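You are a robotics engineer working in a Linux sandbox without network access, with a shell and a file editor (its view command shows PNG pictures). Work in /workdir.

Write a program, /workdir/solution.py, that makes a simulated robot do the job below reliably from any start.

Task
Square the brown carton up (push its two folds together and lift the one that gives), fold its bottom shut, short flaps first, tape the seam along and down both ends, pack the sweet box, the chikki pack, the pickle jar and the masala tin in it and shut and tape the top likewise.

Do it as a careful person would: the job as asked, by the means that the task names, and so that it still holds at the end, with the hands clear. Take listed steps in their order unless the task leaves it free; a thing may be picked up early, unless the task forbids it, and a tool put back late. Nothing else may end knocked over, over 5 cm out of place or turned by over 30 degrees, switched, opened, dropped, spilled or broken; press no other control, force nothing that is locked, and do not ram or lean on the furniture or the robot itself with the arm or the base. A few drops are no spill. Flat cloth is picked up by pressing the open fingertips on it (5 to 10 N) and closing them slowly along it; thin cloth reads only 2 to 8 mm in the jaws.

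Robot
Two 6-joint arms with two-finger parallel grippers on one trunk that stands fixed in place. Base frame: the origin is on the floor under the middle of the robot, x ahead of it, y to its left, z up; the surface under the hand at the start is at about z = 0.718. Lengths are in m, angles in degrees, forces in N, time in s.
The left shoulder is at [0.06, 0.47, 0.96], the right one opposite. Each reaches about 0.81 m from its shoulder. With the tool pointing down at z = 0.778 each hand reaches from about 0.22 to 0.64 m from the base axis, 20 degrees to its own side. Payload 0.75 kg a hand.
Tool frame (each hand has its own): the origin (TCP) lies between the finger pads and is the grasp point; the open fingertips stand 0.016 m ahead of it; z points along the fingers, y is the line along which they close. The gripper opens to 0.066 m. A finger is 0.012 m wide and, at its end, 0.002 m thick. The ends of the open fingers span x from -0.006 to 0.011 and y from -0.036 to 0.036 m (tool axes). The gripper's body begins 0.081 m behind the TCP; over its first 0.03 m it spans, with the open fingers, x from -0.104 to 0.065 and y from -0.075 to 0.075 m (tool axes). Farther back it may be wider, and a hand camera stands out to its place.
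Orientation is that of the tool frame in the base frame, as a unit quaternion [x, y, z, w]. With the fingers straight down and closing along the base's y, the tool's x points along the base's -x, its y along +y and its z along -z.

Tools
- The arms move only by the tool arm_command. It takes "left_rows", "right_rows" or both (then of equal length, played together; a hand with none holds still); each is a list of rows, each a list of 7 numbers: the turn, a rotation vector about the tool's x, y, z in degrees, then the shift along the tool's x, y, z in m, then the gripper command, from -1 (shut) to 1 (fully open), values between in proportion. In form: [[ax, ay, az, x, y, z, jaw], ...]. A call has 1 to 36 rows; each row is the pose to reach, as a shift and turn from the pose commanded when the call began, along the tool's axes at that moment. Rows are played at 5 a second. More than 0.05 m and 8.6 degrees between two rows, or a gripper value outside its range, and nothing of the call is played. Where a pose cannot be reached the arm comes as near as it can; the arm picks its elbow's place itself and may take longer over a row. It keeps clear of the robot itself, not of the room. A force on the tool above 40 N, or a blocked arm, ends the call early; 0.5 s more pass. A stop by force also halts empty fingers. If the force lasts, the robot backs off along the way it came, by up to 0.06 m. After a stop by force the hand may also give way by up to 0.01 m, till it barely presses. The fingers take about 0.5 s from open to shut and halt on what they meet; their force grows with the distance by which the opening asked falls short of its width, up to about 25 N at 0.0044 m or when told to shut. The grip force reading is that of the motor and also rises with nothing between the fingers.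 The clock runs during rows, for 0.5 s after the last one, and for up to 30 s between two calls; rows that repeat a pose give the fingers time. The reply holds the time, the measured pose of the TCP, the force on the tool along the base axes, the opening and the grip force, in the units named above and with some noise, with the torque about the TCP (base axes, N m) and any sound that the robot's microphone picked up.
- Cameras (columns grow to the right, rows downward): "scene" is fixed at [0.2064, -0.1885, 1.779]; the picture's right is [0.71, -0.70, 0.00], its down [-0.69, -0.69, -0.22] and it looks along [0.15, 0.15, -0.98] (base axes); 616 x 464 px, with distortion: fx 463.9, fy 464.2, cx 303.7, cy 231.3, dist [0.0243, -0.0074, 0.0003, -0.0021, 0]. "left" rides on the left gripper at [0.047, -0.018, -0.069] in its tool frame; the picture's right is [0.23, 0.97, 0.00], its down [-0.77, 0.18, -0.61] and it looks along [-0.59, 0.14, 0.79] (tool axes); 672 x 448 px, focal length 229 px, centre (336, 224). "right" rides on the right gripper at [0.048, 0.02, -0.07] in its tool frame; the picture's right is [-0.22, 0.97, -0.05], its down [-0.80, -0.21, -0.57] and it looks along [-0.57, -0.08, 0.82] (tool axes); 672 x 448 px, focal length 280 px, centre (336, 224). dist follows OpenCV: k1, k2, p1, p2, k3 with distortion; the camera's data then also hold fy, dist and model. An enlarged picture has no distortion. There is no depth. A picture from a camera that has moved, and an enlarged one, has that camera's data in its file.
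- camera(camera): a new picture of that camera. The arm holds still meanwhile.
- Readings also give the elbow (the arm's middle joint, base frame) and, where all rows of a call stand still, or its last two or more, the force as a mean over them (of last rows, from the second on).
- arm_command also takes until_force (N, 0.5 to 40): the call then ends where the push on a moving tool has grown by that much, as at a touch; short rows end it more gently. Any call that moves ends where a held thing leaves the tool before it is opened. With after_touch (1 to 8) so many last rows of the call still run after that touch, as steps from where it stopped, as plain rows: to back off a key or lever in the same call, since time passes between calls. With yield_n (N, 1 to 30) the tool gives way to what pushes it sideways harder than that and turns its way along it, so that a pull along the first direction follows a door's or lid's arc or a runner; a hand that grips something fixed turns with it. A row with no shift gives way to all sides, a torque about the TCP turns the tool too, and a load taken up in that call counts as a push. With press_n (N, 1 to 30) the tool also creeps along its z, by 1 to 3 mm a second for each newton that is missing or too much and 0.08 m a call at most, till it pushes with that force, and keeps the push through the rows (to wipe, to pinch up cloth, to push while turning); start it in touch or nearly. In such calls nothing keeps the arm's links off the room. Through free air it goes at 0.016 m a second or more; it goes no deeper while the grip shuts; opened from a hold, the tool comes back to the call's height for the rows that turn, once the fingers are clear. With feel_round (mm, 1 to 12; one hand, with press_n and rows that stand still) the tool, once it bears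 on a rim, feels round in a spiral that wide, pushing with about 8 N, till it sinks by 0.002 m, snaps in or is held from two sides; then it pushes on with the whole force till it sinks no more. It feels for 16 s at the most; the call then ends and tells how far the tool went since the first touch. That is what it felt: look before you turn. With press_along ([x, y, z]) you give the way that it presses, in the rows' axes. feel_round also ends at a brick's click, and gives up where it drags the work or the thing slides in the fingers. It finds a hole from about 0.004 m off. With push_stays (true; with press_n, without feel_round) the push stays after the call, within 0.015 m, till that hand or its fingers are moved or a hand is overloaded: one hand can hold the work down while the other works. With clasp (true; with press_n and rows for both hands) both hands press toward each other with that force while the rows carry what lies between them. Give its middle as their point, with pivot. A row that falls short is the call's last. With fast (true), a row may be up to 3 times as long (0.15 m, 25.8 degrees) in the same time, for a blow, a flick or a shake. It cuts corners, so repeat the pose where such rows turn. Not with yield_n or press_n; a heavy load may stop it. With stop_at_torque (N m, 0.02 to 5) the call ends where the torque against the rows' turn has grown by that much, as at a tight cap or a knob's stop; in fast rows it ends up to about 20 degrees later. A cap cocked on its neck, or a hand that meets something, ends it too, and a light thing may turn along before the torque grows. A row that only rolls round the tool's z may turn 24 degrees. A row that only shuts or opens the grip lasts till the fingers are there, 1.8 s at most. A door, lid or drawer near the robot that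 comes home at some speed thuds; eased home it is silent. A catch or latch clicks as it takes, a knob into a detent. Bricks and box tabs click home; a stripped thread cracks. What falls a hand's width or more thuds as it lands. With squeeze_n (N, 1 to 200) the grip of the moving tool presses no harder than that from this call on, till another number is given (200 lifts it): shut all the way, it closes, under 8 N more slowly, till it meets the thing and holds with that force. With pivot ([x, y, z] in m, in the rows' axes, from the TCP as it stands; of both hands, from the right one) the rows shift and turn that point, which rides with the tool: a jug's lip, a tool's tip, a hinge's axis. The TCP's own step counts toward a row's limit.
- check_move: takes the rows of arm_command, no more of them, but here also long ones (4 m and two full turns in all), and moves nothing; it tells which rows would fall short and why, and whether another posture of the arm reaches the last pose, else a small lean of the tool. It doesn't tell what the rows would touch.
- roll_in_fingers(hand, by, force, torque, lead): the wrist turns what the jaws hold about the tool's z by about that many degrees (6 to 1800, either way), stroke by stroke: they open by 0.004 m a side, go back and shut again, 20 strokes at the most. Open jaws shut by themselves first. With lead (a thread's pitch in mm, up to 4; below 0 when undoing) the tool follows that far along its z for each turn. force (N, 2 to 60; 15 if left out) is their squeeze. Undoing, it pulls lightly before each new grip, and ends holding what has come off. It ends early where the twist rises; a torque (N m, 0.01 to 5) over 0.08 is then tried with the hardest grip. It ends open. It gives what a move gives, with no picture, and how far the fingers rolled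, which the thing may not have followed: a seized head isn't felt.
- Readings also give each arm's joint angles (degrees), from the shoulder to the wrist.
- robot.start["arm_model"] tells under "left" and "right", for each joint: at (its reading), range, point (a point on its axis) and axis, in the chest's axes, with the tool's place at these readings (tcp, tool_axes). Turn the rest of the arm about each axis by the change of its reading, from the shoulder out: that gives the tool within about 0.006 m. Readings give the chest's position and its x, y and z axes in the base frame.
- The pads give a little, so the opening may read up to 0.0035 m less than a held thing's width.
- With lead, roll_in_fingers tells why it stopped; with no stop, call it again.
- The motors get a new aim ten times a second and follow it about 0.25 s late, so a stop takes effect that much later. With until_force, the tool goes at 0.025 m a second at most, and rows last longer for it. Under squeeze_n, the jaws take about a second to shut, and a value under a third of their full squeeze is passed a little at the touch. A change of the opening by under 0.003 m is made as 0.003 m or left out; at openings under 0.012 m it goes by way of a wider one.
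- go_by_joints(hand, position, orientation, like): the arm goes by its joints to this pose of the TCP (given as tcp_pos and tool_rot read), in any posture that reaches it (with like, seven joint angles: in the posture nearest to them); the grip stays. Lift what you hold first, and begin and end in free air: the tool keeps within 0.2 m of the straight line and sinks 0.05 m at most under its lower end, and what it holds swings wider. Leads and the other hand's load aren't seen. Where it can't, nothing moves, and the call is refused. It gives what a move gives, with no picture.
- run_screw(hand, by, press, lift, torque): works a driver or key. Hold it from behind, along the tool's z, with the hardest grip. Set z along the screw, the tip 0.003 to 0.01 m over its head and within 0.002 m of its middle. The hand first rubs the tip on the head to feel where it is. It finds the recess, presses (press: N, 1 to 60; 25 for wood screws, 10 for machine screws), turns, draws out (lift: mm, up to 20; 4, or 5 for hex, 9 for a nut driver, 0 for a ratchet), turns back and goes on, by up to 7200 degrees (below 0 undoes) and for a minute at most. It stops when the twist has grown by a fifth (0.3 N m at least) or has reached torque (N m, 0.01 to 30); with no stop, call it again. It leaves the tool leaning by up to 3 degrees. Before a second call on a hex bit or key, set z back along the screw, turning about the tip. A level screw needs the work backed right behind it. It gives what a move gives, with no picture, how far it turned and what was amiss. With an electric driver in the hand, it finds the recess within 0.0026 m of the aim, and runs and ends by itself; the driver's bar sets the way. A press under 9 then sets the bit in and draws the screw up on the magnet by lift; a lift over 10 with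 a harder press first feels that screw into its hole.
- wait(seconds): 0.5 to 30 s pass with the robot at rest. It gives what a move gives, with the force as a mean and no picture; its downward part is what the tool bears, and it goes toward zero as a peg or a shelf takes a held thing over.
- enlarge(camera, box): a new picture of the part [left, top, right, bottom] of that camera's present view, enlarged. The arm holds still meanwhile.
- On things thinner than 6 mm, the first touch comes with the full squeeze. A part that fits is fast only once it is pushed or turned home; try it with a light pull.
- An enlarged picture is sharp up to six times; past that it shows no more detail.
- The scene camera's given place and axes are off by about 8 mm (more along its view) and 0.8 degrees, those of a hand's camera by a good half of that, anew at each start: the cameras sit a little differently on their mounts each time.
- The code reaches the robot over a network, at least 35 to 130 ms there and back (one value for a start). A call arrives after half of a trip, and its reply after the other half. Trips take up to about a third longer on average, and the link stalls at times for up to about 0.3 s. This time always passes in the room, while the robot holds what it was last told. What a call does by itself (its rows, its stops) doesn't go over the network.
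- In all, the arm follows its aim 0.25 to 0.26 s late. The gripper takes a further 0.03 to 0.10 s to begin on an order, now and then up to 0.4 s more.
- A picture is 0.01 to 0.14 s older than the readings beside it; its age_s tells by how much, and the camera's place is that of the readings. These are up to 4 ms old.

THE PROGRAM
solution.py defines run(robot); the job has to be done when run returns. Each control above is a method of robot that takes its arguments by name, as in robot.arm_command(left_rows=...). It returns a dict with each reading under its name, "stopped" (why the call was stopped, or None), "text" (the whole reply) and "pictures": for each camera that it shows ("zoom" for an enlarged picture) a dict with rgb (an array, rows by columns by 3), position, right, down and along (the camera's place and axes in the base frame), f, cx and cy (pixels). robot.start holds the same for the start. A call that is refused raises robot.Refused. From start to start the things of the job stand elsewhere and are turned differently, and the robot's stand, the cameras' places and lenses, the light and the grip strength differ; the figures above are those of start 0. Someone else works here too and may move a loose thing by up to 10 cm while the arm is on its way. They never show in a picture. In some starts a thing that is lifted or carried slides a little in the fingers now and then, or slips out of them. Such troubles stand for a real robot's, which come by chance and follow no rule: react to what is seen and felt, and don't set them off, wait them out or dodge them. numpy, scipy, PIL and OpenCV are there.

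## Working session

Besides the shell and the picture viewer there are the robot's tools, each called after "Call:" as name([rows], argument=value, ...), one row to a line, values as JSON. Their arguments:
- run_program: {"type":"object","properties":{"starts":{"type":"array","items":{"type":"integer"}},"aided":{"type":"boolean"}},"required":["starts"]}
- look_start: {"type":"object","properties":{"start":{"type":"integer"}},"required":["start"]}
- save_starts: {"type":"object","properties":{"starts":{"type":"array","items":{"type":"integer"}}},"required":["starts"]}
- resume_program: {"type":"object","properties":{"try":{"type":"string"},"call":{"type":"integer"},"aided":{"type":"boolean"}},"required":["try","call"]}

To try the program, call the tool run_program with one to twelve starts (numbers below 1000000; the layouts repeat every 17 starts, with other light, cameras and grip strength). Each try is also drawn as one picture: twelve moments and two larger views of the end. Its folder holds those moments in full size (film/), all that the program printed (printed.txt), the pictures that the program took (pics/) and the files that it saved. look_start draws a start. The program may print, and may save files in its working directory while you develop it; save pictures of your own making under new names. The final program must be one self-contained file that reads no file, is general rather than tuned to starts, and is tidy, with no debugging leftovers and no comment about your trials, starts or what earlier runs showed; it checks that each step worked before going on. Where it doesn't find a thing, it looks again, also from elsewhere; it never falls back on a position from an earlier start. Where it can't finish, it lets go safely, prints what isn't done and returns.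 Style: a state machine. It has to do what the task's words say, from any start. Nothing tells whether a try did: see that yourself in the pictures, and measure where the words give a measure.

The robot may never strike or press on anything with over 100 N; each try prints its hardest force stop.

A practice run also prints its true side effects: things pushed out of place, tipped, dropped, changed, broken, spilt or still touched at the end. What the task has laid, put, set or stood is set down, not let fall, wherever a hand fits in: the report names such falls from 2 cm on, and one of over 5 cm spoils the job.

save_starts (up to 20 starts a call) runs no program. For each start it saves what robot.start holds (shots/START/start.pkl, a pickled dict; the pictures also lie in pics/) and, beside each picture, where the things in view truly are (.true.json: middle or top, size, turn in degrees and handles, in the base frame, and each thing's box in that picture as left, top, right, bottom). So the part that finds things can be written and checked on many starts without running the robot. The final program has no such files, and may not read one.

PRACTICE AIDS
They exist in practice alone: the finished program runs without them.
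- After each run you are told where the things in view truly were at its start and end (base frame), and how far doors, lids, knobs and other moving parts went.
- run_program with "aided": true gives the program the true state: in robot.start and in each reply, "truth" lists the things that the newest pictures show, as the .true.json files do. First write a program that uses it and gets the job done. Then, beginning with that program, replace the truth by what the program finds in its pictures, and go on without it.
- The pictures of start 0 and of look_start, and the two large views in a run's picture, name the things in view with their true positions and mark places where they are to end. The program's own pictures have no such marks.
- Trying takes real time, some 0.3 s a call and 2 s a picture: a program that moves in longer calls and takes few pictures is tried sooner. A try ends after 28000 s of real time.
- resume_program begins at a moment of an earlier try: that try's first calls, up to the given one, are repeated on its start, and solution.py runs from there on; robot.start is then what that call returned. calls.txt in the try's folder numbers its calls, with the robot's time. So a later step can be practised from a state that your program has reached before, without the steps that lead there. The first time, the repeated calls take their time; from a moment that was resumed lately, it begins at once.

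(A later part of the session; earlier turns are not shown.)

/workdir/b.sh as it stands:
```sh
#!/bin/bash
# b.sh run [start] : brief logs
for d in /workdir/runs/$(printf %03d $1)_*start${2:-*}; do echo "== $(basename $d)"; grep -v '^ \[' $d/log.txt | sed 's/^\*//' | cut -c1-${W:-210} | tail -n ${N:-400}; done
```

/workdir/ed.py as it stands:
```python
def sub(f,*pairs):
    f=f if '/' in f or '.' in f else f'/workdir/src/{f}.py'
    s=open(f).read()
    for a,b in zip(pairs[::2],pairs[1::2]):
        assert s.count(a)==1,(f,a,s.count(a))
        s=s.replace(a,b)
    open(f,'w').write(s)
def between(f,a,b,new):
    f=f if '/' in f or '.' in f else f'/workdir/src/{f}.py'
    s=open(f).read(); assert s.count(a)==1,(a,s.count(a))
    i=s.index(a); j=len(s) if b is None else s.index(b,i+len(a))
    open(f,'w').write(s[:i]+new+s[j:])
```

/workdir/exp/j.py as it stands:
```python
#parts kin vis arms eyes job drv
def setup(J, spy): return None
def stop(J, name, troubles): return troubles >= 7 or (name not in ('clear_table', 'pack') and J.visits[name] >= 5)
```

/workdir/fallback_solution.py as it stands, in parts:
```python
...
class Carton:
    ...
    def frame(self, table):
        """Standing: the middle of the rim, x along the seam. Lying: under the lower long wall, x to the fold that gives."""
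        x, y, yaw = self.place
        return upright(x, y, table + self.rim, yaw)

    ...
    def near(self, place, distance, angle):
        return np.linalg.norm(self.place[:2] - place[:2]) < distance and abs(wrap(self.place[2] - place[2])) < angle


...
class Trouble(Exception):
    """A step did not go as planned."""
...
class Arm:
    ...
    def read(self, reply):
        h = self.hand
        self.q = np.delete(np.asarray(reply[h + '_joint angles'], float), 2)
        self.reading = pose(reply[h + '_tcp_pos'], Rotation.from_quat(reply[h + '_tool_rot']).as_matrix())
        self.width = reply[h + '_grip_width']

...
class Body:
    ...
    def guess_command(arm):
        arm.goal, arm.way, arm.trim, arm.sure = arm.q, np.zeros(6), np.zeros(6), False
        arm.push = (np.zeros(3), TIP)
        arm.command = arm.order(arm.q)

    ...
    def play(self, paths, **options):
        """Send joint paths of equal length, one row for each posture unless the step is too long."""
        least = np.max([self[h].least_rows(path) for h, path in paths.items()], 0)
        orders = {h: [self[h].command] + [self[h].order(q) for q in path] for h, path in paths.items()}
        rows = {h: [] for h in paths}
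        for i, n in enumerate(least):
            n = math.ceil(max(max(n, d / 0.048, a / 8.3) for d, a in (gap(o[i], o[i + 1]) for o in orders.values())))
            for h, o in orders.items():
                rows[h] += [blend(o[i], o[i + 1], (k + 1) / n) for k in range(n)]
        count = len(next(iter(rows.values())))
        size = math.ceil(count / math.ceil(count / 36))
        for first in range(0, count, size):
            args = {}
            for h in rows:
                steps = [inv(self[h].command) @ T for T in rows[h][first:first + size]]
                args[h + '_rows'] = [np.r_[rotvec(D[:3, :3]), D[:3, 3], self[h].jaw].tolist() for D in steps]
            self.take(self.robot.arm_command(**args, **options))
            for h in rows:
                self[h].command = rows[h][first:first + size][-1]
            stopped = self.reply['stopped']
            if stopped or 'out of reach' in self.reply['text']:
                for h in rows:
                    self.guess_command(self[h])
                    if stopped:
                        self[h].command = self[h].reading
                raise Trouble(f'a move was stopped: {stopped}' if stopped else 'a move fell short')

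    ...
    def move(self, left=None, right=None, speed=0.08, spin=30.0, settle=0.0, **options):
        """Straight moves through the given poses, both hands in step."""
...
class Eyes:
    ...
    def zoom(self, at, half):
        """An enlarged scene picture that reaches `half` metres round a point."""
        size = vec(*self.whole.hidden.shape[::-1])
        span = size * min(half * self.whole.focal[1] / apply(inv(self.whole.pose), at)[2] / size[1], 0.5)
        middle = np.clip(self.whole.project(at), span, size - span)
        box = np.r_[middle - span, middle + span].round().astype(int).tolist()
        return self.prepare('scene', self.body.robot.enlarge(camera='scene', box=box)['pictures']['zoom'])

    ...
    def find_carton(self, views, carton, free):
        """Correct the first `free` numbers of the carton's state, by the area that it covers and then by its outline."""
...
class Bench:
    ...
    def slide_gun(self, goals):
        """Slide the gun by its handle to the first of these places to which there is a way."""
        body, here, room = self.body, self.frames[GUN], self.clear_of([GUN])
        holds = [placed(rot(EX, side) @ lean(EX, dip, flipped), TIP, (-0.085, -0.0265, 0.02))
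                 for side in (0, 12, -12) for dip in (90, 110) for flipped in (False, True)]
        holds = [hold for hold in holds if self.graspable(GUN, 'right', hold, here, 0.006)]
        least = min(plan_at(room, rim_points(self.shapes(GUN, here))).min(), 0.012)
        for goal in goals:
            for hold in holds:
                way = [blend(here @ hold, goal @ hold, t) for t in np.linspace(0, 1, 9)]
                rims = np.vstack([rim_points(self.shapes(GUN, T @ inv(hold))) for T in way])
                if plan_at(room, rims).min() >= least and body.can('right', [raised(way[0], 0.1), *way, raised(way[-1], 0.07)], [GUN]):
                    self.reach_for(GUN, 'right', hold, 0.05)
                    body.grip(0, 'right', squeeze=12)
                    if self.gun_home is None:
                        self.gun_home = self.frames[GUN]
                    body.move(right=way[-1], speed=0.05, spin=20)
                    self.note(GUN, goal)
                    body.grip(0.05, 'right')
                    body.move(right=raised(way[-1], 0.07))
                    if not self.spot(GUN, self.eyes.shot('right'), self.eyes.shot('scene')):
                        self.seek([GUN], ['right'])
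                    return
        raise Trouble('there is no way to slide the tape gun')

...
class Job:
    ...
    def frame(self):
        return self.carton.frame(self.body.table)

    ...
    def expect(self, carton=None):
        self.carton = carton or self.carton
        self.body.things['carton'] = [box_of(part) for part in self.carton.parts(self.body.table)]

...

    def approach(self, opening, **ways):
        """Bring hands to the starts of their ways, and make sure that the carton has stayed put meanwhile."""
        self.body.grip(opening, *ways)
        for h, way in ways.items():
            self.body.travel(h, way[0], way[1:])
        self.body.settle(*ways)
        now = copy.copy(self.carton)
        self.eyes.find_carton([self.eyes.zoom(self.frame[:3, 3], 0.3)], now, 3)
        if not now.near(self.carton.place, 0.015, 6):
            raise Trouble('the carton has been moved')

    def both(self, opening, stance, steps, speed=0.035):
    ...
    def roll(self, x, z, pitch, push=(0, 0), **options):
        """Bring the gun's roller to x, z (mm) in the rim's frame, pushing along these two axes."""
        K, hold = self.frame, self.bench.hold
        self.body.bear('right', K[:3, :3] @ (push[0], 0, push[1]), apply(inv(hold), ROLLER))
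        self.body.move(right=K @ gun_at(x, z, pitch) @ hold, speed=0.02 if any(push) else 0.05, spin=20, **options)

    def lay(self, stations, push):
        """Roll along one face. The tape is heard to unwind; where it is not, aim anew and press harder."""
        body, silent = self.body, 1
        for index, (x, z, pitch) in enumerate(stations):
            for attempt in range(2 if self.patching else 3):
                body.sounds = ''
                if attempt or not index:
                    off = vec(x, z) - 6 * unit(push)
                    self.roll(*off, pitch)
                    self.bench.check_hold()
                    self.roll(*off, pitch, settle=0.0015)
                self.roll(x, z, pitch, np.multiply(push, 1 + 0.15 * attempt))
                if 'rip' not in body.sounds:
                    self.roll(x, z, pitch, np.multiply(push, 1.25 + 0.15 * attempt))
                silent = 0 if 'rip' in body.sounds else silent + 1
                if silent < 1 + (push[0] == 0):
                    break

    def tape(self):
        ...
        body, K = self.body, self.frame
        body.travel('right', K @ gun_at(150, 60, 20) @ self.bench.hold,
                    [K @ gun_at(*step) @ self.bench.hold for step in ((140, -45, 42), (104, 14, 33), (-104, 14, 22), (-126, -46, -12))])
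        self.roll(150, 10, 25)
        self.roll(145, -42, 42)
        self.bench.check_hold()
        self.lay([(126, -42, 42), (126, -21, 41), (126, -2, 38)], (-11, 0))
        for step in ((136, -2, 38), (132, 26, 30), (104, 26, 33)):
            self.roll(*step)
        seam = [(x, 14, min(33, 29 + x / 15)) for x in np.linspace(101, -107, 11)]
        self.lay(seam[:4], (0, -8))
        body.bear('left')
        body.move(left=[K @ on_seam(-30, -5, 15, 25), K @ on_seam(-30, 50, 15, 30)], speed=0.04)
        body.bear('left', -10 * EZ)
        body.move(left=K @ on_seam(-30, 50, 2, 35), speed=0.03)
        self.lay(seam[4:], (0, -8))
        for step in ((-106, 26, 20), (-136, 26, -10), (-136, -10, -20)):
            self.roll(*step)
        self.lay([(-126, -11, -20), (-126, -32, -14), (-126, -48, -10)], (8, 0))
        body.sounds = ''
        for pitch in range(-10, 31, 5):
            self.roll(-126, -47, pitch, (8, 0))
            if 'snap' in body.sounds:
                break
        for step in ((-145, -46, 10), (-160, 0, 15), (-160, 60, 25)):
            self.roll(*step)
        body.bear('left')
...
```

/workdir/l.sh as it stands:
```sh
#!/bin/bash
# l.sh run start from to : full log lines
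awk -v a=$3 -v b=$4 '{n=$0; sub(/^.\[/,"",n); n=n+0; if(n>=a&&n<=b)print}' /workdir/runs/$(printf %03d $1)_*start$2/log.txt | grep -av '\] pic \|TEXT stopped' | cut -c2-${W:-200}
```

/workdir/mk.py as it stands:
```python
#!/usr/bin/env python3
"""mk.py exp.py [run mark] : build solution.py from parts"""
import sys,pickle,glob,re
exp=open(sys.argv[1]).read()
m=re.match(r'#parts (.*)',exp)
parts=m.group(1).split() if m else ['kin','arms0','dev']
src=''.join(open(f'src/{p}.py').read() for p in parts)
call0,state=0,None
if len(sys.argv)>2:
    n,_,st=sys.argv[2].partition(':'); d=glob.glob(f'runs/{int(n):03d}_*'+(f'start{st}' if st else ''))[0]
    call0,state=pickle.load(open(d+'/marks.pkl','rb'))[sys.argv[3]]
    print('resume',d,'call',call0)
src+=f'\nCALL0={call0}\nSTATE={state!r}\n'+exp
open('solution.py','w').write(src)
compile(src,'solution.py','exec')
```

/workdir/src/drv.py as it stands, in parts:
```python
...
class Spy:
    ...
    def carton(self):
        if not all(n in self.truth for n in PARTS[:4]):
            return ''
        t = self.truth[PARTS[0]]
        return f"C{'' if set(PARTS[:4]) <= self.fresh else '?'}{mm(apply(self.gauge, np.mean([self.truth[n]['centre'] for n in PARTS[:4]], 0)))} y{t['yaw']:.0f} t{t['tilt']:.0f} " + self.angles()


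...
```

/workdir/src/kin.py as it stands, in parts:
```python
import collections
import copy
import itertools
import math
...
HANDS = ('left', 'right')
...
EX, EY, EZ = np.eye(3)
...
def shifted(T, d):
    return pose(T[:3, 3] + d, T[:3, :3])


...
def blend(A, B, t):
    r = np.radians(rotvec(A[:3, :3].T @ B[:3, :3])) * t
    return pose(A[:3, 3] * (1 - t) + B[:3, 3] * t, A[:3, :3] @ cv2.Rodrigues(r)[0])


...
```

```bash
cd /workdir && export OMP_NUM_THREADS=1 OPENBLAS_NUM_THREADS=1; cp -r src old/src_077; head -12 src/kin.py; cat > tmp/e1.py <<'E'
exec(open('ed.py').read())
sub('job', """        now = copy.copy(self.carton)
        self.eyes.find_carton([self.eyes.zoom(self.frame[:3, 3], 0.3)], now, 3)
        if not now.near(self.carton.place, 0.015, 6):
            raise Trouble('the carton has been moved')
""", """        if not self.locate().near(self.carton.place, 0.015, 6):
            raise Trouble('the carton has been moved')
""",
"""    def approach(self, opening, **ways):
""", """    def locate(self):
        \"\"\"The carton in its known shape, at the place where the scene camera shows it now.\"\"\"
        now = copy.copy(self.carton)
        self.eyes.find_carton([self.eyes.zoom(self.frame[:3, 3], 0.3)], now, 3)
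        return now

    def keep_track(self):
        \"\"\"Follow a carton that gives under the gun's push, if enough of it shows between the hands.\"\"\"
        with contextlib.suppress(Trouble):
            now = self.locate()
            if now.near(self.carton.place, 0.04, 8):
                self.expect(now)

    def approach(self, opening, **ways):
""",
"""        \"\"\"Roll along one face. The tape is heard to unwind; where it is not, aim anew and press harder.\"\"\"
        body, silent = self.body, 1
""", """        \"\"\"Roll along one face. The tape is heard to unwind; where it is not, or the roller catches, aim anew and press harder.\"\"\"
        body, arm, silent = self.body, self.body['right'], 1
""",
"""                if silent < 1 + (push[0] == 0):
                    break
""", """                rolls_freely = push[0] == 0 and np.linalg.norm((arm.tool - arm.aim)[:2, 3]) < 0.009
                if silent <= rolls_freely:
                    break
""",
"""            self.roll(*step)
        seam = [""", """            self.roll(*step)
        self.keep_track()
        seam = [""",
"""        for step in ((-106, 26, 20), (-136, 26, -10), (-136, -10, -20)):
            self.roll(*step)
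""", """        self.roll(-106, 26, 20)
        self.keep_track()
        for step in ((-136, 26, -10), (-136, -10, -20)):
            self.roll(*step)
""",
"""            for hold in holds:
                way = [blend(here @ hold, goal @ hold, t) for t in np.linspace(0, 1, 9)]
""", """            aside = np.cross(EZ, goal[:3, 3] - here[:3, 3])
            for bow, hold in itertools.product((0, 0.6, -0.6, 1.2, -1.2), holds):
                way = [shifted(blend(here @ hold, goal @ hold, t), bow * t * (1 - t) * aside) for t in np.linspace(0, 1, 9)]
""",
"body.move(right=way[-1], speed=0.05, spin=20)", "body.move(right=way[2::2], speed=0.05, spin=20)")
sub('arms', """                for h in rows:
                    self.guess_command(self[h])
                    if stopped:
                        self[h].command = self[h].reading
""", """                for h in HANDS if stopped else rows:
                    self.guess_command(self[h])
                    if stopped:
                        self[h].command = self[h].reading
""")
sub('kin', "import collections\n", "import collections\nimport contextlib\n")
E
python3 tmp/e1.py; W=190 ./l.sh 77 306 370 392
```

```text
import collections
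import copy
import itertools
import math

import cv2
import numpy as np
from scipy import ndimage
from scipy.spatial.transform import Rotation

HANDS = ('left', 'right')
SIDE = {'left': 1.0, 'right': -1.0}
[370] roll R(248 -34 376)e(0 -1 -4)w22F(2 1 -11) C(355 -83 850) y-14 t90 BBF=90 FBF=90 LBF=96 LW=88 RBF=95 load(269 -62 360) y-18 t89
[371] roll R(144 -5 335)e(-0 -1 -1)w22F(4 -12 -6) C(355 -83 850) y-14 t90 BBF=90 FBF=90 LBF=96 LW=88 RBF=95 load(169 -34 335) y-17 t90
[372] HEARD rip
[372] roll R(125 4 290)e(-0 2 11)w22F(-0 3 9) C(355 -83 850) y-14 t90 BBF=90 FBF=90 LBF=96 LW=88 RBF=95 load(150 -25 297) y-16 t90
[373] HEARD rip
[373] roll R(129 3 286)e(-1 2 9)w22F(-5 12 1) C(355 -83 850) y-14 t90 BBF=90 FBF=90 LBF=96 LW=88 RBF=95 load(153 -25 295) y-16 t90
[374]   held p96 tape gun s0.79 (-1 1 1) [-1.4 -2.9  0.4] err (2 1 1)
[375] roll R(129 3 287)e(0 3 10)w23F(-6 13 1) C(355 -83 850) y-14 t90 BBF=90 FBF=90 LBF=96 LW=88 RBF=95 load(154 -24 296) y-16 t90
[376] roll R(129 1 284)e(-0 1 6)w23F(-2 3 10) C(355 -84 850) y-14 t90 BBF=90 FBF=90 LBF=96 LW=88 RBF=95 load(154 -26 293) y-16 t90
[377] roll R(129 2 280)e(-0 1 3)w24F(-0 -0 10) C(355 -84 850) y-14 t90 BBF=90 FBF=90 LBF=96 LW=88 RBF=95 load(154 -25 291) y-17 t86
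[378] roll R(129 2 280)e(-0 1 2)w24F(0 -1 9) C(355 -84 850) y-14 t90 BBF=90 FBF=90 LBF=96 LW=88 RBF=95 load(154 -25 291) y-17 t86
[379] HEARD rip
[379] roll R(143 -3 278)e(8 -2 1)w24F(-6 13 2) C(355 -84 850) y-14 t90 BBF=90 FBF=90 LBF=96 LW=88 RBF=95 load(167 -31 290) y-18 t85
[380] roll R(155 -5 286)e(9 -1 15)w24F(-5 10 10) C(355 -84 850) y-14 t90 BBF=90 FBF=90 LBF=96 LW=88 RBF=95 load(180 -33 296) y-17 t84
[381] roll R(157 -5 286)e(10 -1 15)w24F(-5 10 8) C(355 -84 850) y-14 t90 BBF=90 FBF=90 LBF=96 LW=88 RBF=95 load(182 -33 296) y-18 t84
[382] roll R(147 -1 283)e(6 1 11)w24F(4 -9 10) C(355 -84 850) y-14 t90 BBF=90 FBF=90 LBF=96 LW=88 RBF=95 load(172 -28 294) y-17 t82
[383]   held p97 tape gun s0.68 (-0 3 2) [-1.3 -4.9  9.1] err (2 2 2)
[384] roll R(146 -1 285)e(0 -1 -0)w25F(0 -4 0) C(355 -82 850) y-14 t90 BBF=90 BTF=3 FBF=90 LBF=96 LW=88 RBF=95 load(172 -26 295) y-16 t83
[384] !! tape: a move was stopped: stopped in row 3 (right hand): the arm was blocked; the commanded pose is now the measured one ['tape:1958', 'lay:1930', 'roll:1918', 'move:659', 'play:63
[386] let_go L(371 -42 201)e(1 -3 7)w66F(-0 -1 -8) C(355 -82 850) y-14 t90 BBF=90 BTF=3 FBF=90 LBF=95 LW=88 RBF=95 load(172 -26 295) y-16 t83
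[387] let_go R(123 -16 328)e(1 -1 2)w22F(1 1 -13) C(355 -82 850) y-14 t90 BBF=90 FBF=90 LBF=95 LW=88 RBF=95 load(150 -45 330) y-14 t91
[388] let_go L(369 -39 275)e(-1 -1 32)w66F(-1 -1 -8) C(355 -82 850) y-14 t90 BBF=90 FBF=90 LBF=95 LW=88 RBF=95 load(150 -45 330) y-14 t91
[389] HEARD snap
[390] set_down R(371 -601 51)e(-4 6 -7)w22F(4 2 -0) C(355 -82 850) y-14 t90 BBF=90 FBF=90 LBF=95 LW=88 RBF=95 load(397 -623 70) y-68 t8
[391]   held p98 tape gun s0.76 (-3 2 -0) [ 0.5 -2.3 -0.6] err (2 -0 1)
[392] set_down R(371 -598 17)e(-5 7 -7)w22F(-5 -2 6) C(355 -82 850) y-14 t90 BBF=90 FBF=90 LBF=95 LW=88 RBF=95 load(401 -614 36) y-61 t1
```

```bash
cd /workdir && export OMP_NUM_THREADS=1 OPENBLAS_NUM_THREADS=1; timeout 550 python3 sim.py "[0,11]" 2>&1 | tail -8; W=100 ./b.sh 77 306 | grep -a '#' | sed -n 12,22p;  ./mk.py exp/j.py 77:317 34
```

```text
(0, None) 892s drags 1 pack 5 sL0 cL0 mL0
(11, None) 953s drags 1 pack 5 cL0 pL0 mL0 tR0 tR0
slack elbow |q5| platform leaflet arm
('stand_up', 'right') [ 29.2  45.8  24.2   6.7 284.3 200. ]
('tape', 'right') [ 21.2  56.   44.8  34.   10.4 -10.4]
('tape', 'left') [ 30.2  78.4  51.3 154.1 333.3 -11.4]
('tape2', 'right') [ 21.2  65.1  34.4   6.1  10.7 -10.4]
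('tape2', 'left') [ 18.2  72.7  56.9 151.6 269.5 -11.4]
[214] #11 stand_up t=424
[223] #12 fold_bottom_shorts t=445
[249] #13 fold_bottom_shorts t=485
[256] #14 crease_bottom_shorts t=495
[275] #15 fold_longs t=521
[290] #16 fold_longs t=549
[310] #17 take_gun t=586
[321] #18 tape t=603
[397] #19 fold_longs t=710
[408] #20 fold_longs t=733
[424] #21 take_gun t=765
resume runs/077_start317 call 716
```

Call:
resume_program(try="077_start317", call=716, aided=true)

```text
start 317: the program ran to its end; ended at 1319 s after 17 calls; force stops 0; side effects: none; picture: runs/078_start317/film.png
truly, at the start (base frame, m): brown carton middle [0.346, -0.01, 0.728], turned -89.0 degrees; sweet box middle [0.388, 0.322, 0.746], turned 62.0 degrees; brown carton inside top [0.296, -0.011, 0.805], turned -89.0 degrees; chikki pack middle [0.499, 0.245, 0.741], turned 127.0 degrees; pickle jar middle [0.375, 0.133, 0.756], turned -8.0 degrees; masala tin middle [0.283, 0.173, 0.75], turned -103.0 degrees; brown carton left wall middle [0.345, 0.025, 0.735], turned to 2.0 degrees (shut 90.0, open 0.0); brown carton back wall middle [0.349, -0.16, 0.737], turned to 178.0 degrees (shut 90.0, open 0.0); brown carton left top flap middle [0.435, 0.027, 0.735], turned to 0.0 degrees (shut 90.0, open 0.0); brown carton front top flap middle [0.44, -0.008, 0.728], turned to 0.0 degrees (shut 90.0, open 0.0); brown carton left bottom flap middle [0.255, 0.023, 0.735], turned to 0.0 degrees (shut 90.0, open 0.0); brown carton front bottom flap middle [0.252, -0.012, 0.728], turned to 0.0 degrees (shut 90.0, open 0.0); brown carton back top flap middle [0.443, -0.158, 0.737], turned to 0.0 degrees (shut 90.0, open 0.0); brown carton back bottom flap middle [0.255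, -0.162, 0.737], turned to 0.0 degrees (shut 90.0, open 0.0)
truly, at the end (base frame, m): brown carton middle [0.383, -0.147, 0.784], turned 160.0 degrees; sweet box middle [0.393, -0.069, 0.751], turned -111.0 degrees; chikki pack middle [0.463, -0.096, 0.748], turned -109.0 degrees; pickle jar middle [0.421, -0.049, 0.799], turned -71.0 degrees; red tape gun middle [0.513, -0.403, 0.755], turned 52.0 degrees
truly, parts that move: brown carton left wall turns from 90 (shut) to 0 (open) degrees: 2 at the start, 2 to 135 on the way, 87.4 at the end; brown carton back wall turns from 90 (shut) to 0 (open) degrees: 178 at the start, 45 to 178 on the way, 92.6 at the end; brown carton left top flap turns from 90 (shut) to 0 (open) degrees: 0 at the start, -0.7 to 172 on the way, 102.2 at the end; brown carton front top flap turns from 90 (shut) to 0 (open) degrees: 0 at the start, -149.7 to 90.6 on the way, 90.6 at the end; brown carton left bottom flap turns from 90 (shut) to 0 (open) degrees: 0 at the start, 0 to 172 on the way, 89.7 at the end; brown carton front bottom flap turns from 90 (shut) to 0 (open) degrees: 0 at the start, -6 to 90.5 on the way, 90 at the end; brown carton back top flap turns from 90 (shut) to 0 (open) degrees: 0 at the start, -151.5 to 90.7 on the way, 90.6 at the end; brown carton back bottom flap turns from 90 (shut) to 0 (open) degrees: 0 at the start, -5.6 to 90.5 on the way, 90 at the end
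```

```bash
cd /workdir && ./b.sh 78 317 | tail; ./mk.py exp/j.py 77:306 18
```

```text
== 078_start317
[716] #34 finish t=0
[716]   reach tape gun right (617 -378) tilt 0
[731] #35 finish t=1312
[733] undone 0
resume runs/077_start306 call 321
```

Call:
resume_program(try="077_start306", call=321, aided=true)

```text
start 306: the program ran to its end; ended at 1256 s after 374 calls; force stops 0; side effects: none; picture: runs/079_start306/film.png
truly, at the start (base frame, m): brown carton middle [0.401, -0.123, 0.72], turned -69.0 degrees; sweet box middle [0.518, 0.155, 0.736], turned -78.0 degrees; brown carton inside top [0.354, -0.14, 0.797], turned -69.0 degrees; chikki pack middle [0.378, 0.119, 0.732], turned -90.0 degrees; pickle jar middle [0.363, 0.25, 0.749], turned 76.0 degrees; masala tin middle [0.449, 0.25, 0.742], turned -1.0 degrees; brown carton left wall middle [0.388, -0.09, 0.727], turned to 2.0 degrees (shut 90.0, open 0.0); brown carton left bottom flap middle [0.304, -0.121, 0.727], turned to 0.0 degrees (shut 90.0, open 0.0); brown carton front bottom flap middle [0.313, -0.156, 0.72], turned to 0.0 degrees (shut 90.0, open 0.0); brown carton back wall middle [0.453, -0.263, 0.729], turned to 178.0 degrees (shut 90.0, open 0.0); brown carton back bottom flap middle [0.366, -0.296, 0.729], turned to 0.0 degrees (shut 90.0, open 0.0); brown carton left top flap middle [0.473, -0.058, 0.727], turned to 0.0 degrees (shut 90.0, open 0.0); brown carton front top flap middle [0.489, -0.09, 0.72], turned to 0.0 degrees (shut 90.0, open 0.0); brown carton back top flap middle [0.541, -0.23, 0.729], turned to 0.0 degrees (shut 90.0, open 0.0); leaflet middle [0.738, -0.296, 0.851], turned -105.0 degrees
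truly, at the end (base frame, m): brown carton middle [0.378, -0.159, 0.776], turned 158.0 degrees; red tape gun middle [0.399, -0.631, 0.747], turned -59.0 degrees
truly, parts that move: brown carton left wall turns from 90 (shut) to 0 (open) degrees: 2 at the start, 2 to 135 on the way, 87.4 at the end; brown carton left bottom flap turns from 90 (shut) to 0 (open) degrees: 0 at the start, 0 to 172 on the way, 89.8 at the end; brown carton front bottom flap turns from 90 (shut) to 0 (open) degrees: 0 at the start, -6.8 to 90.5 on the way, 90.1 at the end; brown carton back wall turns from 90 (shut) to 0 (open) degrees: 178 at the start, 45 to 178 on the way, 92.6 at the end; brown carton back bottom flap turns from 90 (shut) to 0 (open) degrees: 0 at the start, -7.6 to 90.5 on the way, 90.1 at the end; brown carton left top flap turns from 90 (shut) to 0 (open) degrees: 0 at the start, -0.5 to 172 on the way, 102.2 at the end; brown carton front top flap turns from 90 (shut) to 0 (open) degrees: 0 at the start, -150.4 to 90.6 on the way, 90.5 at the end; brown carton back top flap turns from 90 (shut) to 0 (open) degrees: 0 at the start, -149.4 to 90.7 on the way, 90.6 at the end
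```

```bash
cd /workdir && W=170 ./b.sh 79 306 | awk '/#[0-9]+ tape/,/#[0-9]+ (turn_over|finish)/' ; W=170 ./l.sh 79 306 330 352
```

```text
[321] #18 tape t=0
[325]   held p1 tape gun s0.70 (1 2 3) [ 1.7 -6.4 -0.5] err (2 -0 -1)
[327]   held p2 tape gun s0.68 (2 2 3) [ 1.7 -6.4 -0.6] err (3 -0 -1)
[339]   held p4 tape gun s0.77 (0 2 2) [ 0.4 -2.9 -1.2] err (3 0 -1)
[349]   held p5 tape gun s0.80 (0 2 2) [ 0.5 -3.3 -1.1] err (4 -0 0)
[366]   held p7 tape gun s0.81 (0 2 2) [ 0.4 -3.6 -1. ] err (2 1 1)
[376] HEARD snap
[383]   held p8 tape gun s0.72 (-0 3 2) [ 2.5 -1.8 -1.5] err (2 -0 1)
[387] #19 check_tape t=702
[392]   see12 p9 (382 -90) [-14  93  85  90  82  88   1   1   3   0] s0.92 err(1 -1 0) max6 | BBF=90 FBF=90 LBF=95 LW=87 RBF=95
[392]   tape p9 [ 99 102 101 102  99  99 101  98 100  98  97]
[394]   tape p12 [120 114 108]
[397]   tape p13 [32 30 29]
[398] #20 turn_over t=726
[619] #31 tape t=1131
[623]   held p71 tape gun s0.73 (2 2 4) [ 1.1 -6.4 -0.5] err (3 -1 -1)
[625]   held p72 tape gun s0.71 (2 2 4) [ 1.2 -6.6 -0.6] err (2 -0 -1)
[636]   held p74 tape gun s0.74 (0 2 3) [ 0.3 -1.8 -0.9] err (2 0 -1)
[646]   held p75 tape gun s0.79 (0 2 2) [ 0.3 -1.9 -0.8] err (3 0 -1)
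[662]   held p77 tape gun s0.83 (0 2 3) [ 0.3 -1.9 -0.8] err (2 1 1)
[671] HEARD snap
[678]   held p78 tape gun s0.71 (0 3 2) [ 3.2 -1.8 -3. ] err (2 0 1)
[682] #32 check_tape t=1226
[687]   see8 p79 (403 -76) [-21  88  85  94  86  92] s0.93 err(1 0 2) max8 | BBF=90? BTF=91 FBF=90? FTF=90 LBF=90? LTF=102 LW=87 RBF=90? RTF=102
[687]   tape p79 [ 99 101 103 101 102 102 101 101 101  99  98]
[689]   tape p82 [79 73 68]
[692]   tape p83 [33 33 33]
[693] #33 finish t=1250
[330] roll R(541 -115 314)e(-0 1 1)w22F(7 3 -8) C?(384 -92 850) y-17 t90 BBF=90 FBF=90 LBF=96 LW=87 RBF=95? load(553 -139 291) y-21 t90
[331] HEARD rip
[331] roll R(529 -108 313)e(-5 6 -0)w22F(26 8 -1) C?(380 -92 850) y-15 t90 BBF=90 FBF=90 FTF=4 LBF=96 LW=87 RBF=95? load(542 -131 289) y-1 t91
[332] HEARD rip
[332] roll R(525 -107 330)e(-7 6 -5)w22F(6 -1 -14) C?(380 -92 850) y-15 t90 BBF=90 FBF=90 FTF=4 LBF=96 LW=87 RBF=95? load(538 -131 307) y2 t92
[333] HEARD rip
[333] roll R(516 -103 351)e(-7 7 -4)w22F(18 4 -5) C?(380 -92 850) y-15 t90 BBF=90 FBF=90 FTF=4 LBF=96 LW=87 RBF=95? load(530 -128 328) y-3 t92
[334] roll R(531 -115 357)e(-2 -1 2)w22F(-17 -10 -12) C?(380 -92 850) y-15 t90 BBF=90 FBF=90 FTF=4 LBF=96 LW=87 RBF=95? load(545 -138 333) y5 t94
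[335] roll R(507 -106 380)e(0 -1 -2)w22F(19 11 2) C?(380 -92 850) y-15 t90 BBF=90 FBF=90 FTF=4 LBF=96 LW=87 RBF=95? load(524 -131 360) y-6 t93
[336] roll R(489 -101 381)e(1 -1 -2)w22F(18 12 1) C?(380 -92 850) y-15 t90 BBF=90 FBF=90 FTF=4 LBF=96 LW=87 RBF=95? load(506 -125 360) y-3 t93
[337]   see3 p3 (381 -91) [-14] s0.98 err(2 0 -0) max5 | BBF=90 FBF=90 FTF=4 LBF=96 LW=87 RBF=95
[338] roll R(482 -96 375)e(1 -0 -2)w22F(18 12 3) C(379 -91 850) y-15 t90 BBF=90 FBF=90 FTF=4? LBF=96 LW=87 RBF=95 load(499 -120 354) y-1 t94
[339]   held p4 tape gun s0.77 (0 2 2) [ 0.4 -2.9 -1.2] err (3 0 -1)
[340] roll R(480 -98 379)e(-1 -2 1)w22F(-15 -12 -12) C(379 -91 850) y-15 t90 BBF=90 FBF=90 FTF=4? LBF=96 LW=87 RBF=95 load(497 -123 358) y-17 t90
[341] roll R(481 -96 378)e(-0 0 0)w22F(-15 -12 -13) C(379 -91 850) y-15 t90 BBF=90 FBF=90 FTF=4? LBF=96 LW=87 RBF=95 load(497 -121 357) y-16 t90
[342] HEARD rip
[342] roll R(483 -93 370)e(2 3 -2)w22F(9 6 15) C(380 -88 850) y-15 t90 BBF=90 BTF=3 FBF=90 FTF=4? LBF=96 LW=87 RBF=95 load(499 -118 350) y-16 t90
[343] HEARD rip
[343] roll R(464 -91 370)e(3 0 -2)w22F(14 8 10) C(380 -88 850) y-15 t90 BBF=90 FBF=90 FTF=4? LBF=96 LW=87 RBF=95 load(481 -117 350) y-18 t89
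[344] HEARD rip
[344] roll R(443 -86 370)e(3 0 -2)w22F(14 9 8) C(380 -88 850) y-15 t90 BBF=90 FBF=90 FTF=4? LBF=96 LW=87 RBF=95 load(459 -111 350) y-18 t89
[345] HEARD rip
[345] roll R(419 -80 370)e(3 0 -2)w22F(13 10 8) C(380 -88 850) y-15 t90 BBF=90 FBF=90 FTF=4? LBF=96 LW=87 RBF=95 load(435 -105 350) y-18 t89
[346] tape L(370 -38 205)e(0 0 -1)w66F(13 -14 -6) C(380 -88 850) y-15 t90 BBF=90 FBF=90 FTF=4? LBF=96 LW=87 RBF=95 load(435 -105 350) y-18 t89
[347] tape L(370 -40 193)e(1 -1 -0)w66F(-5 6 17) C(380 -88 850) y-15 t90 BBF=90 FBF=90 FTF=4? LBF=96 LW=87 RBF=95 load(435 -105 350) y-18 t89
[348] roll R(394 -73 375)e(2 1 -3)w22F(13 13 2) C(380 -88 850) y-15 t90 BBF=90 FBF=90 FTF=4? LBF=96 LW=87 RBF=95 load(411 -99 356) y-17 t89
[349]   held p5 tape gun s0.80 (0 2 2) [ 0.5 -3.3 -1.1] err (4 -0 0)
[350] roll R(392 -72 375)e(1 1 -3)w22F(13 14 2) C(380 -88 850) y-15 t90 BBF=90 FBF=90 FTF=4? LBF=96 LW=87 RBF=95 load(409 -98 355) y-16 t90
[351] roll R(394 -74 376)e(2 -1 -2)w22F(12 10 -2) C(380 -88 850) y-15 t90 BBF=90 FBF=90 FTF=4? LBF=96 LW=87 RBF=95 load(411 -100 357) y-16 t90
[352] roll R(392 -75 377)e(-0 -1 -1)w22F(10 12 -1) C(380 -88 850) y-15 t90 BBF=90 FBF=90 FTF=4? LBF=96 LW=87 RBF=95 load(408 -101 358) y-16 t90
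```

```bash
cd /workdir && grep -a 'see3' runs/079_start306/log.txt | cut -c1-80; cat exp/j.py; ./mk.py exp/j.py
```

```text
 [337]   see3 p3 (381 -91) [-14] s0.98 err(2 0 -0) max5 | BBF=90 FBF=90 FTF=4 LB
 [362]   see3 p6 (381 -89) [-14] s0.95 err(1 -1 -0) max5 | BBF=90 FBF=90 FTF=4? 
 [411]   see3 p18 (381 -90) [-14] s0.94 err(1 -1 0) max6 | BBF=90 FBF=90 LBF=95 
 [429]   see3 p22 (382 32) [-20] s0.90 err(2 -0 0) max3 | BBF=90 FBF=90 LBF=94? 
 [572]   see3 p60 (379 32) [-20] s0.97 err(2 -0 0) max4 | BBF=90 BTF=-77 FBF=90?
 [592]   see3 p64 (403 -76) [-21] s0.93 err(1 -0 1) max8 | BBF=90 BTF=-77 FBF=90
 [634]   see3 p73 (403 -76) [-21] s0.92 err(1 -0 0) max8 | BBF=90? BTF=90 FBF=90
 [658]   see3 p76 (402 -76) [-21] s0.91 err(1 -0 0) max8 | BBF=90? BTF=91 FBF=90
#parts kin vis arms eyes job drv
def setup(J, spy): return None
def stop(J, name, troubles): return troubles >= 7 or (name not in ('clear_table', 'pack') and J.visits[name] >= 5)
```

```bash
cd /workdir && ./build.sh && cp solution.py fallback_solution.py && python3 -c "import ast;ast.parse(open('solution.py').read())"
```

```text
2174 lines, longest 165 30 over 140
```

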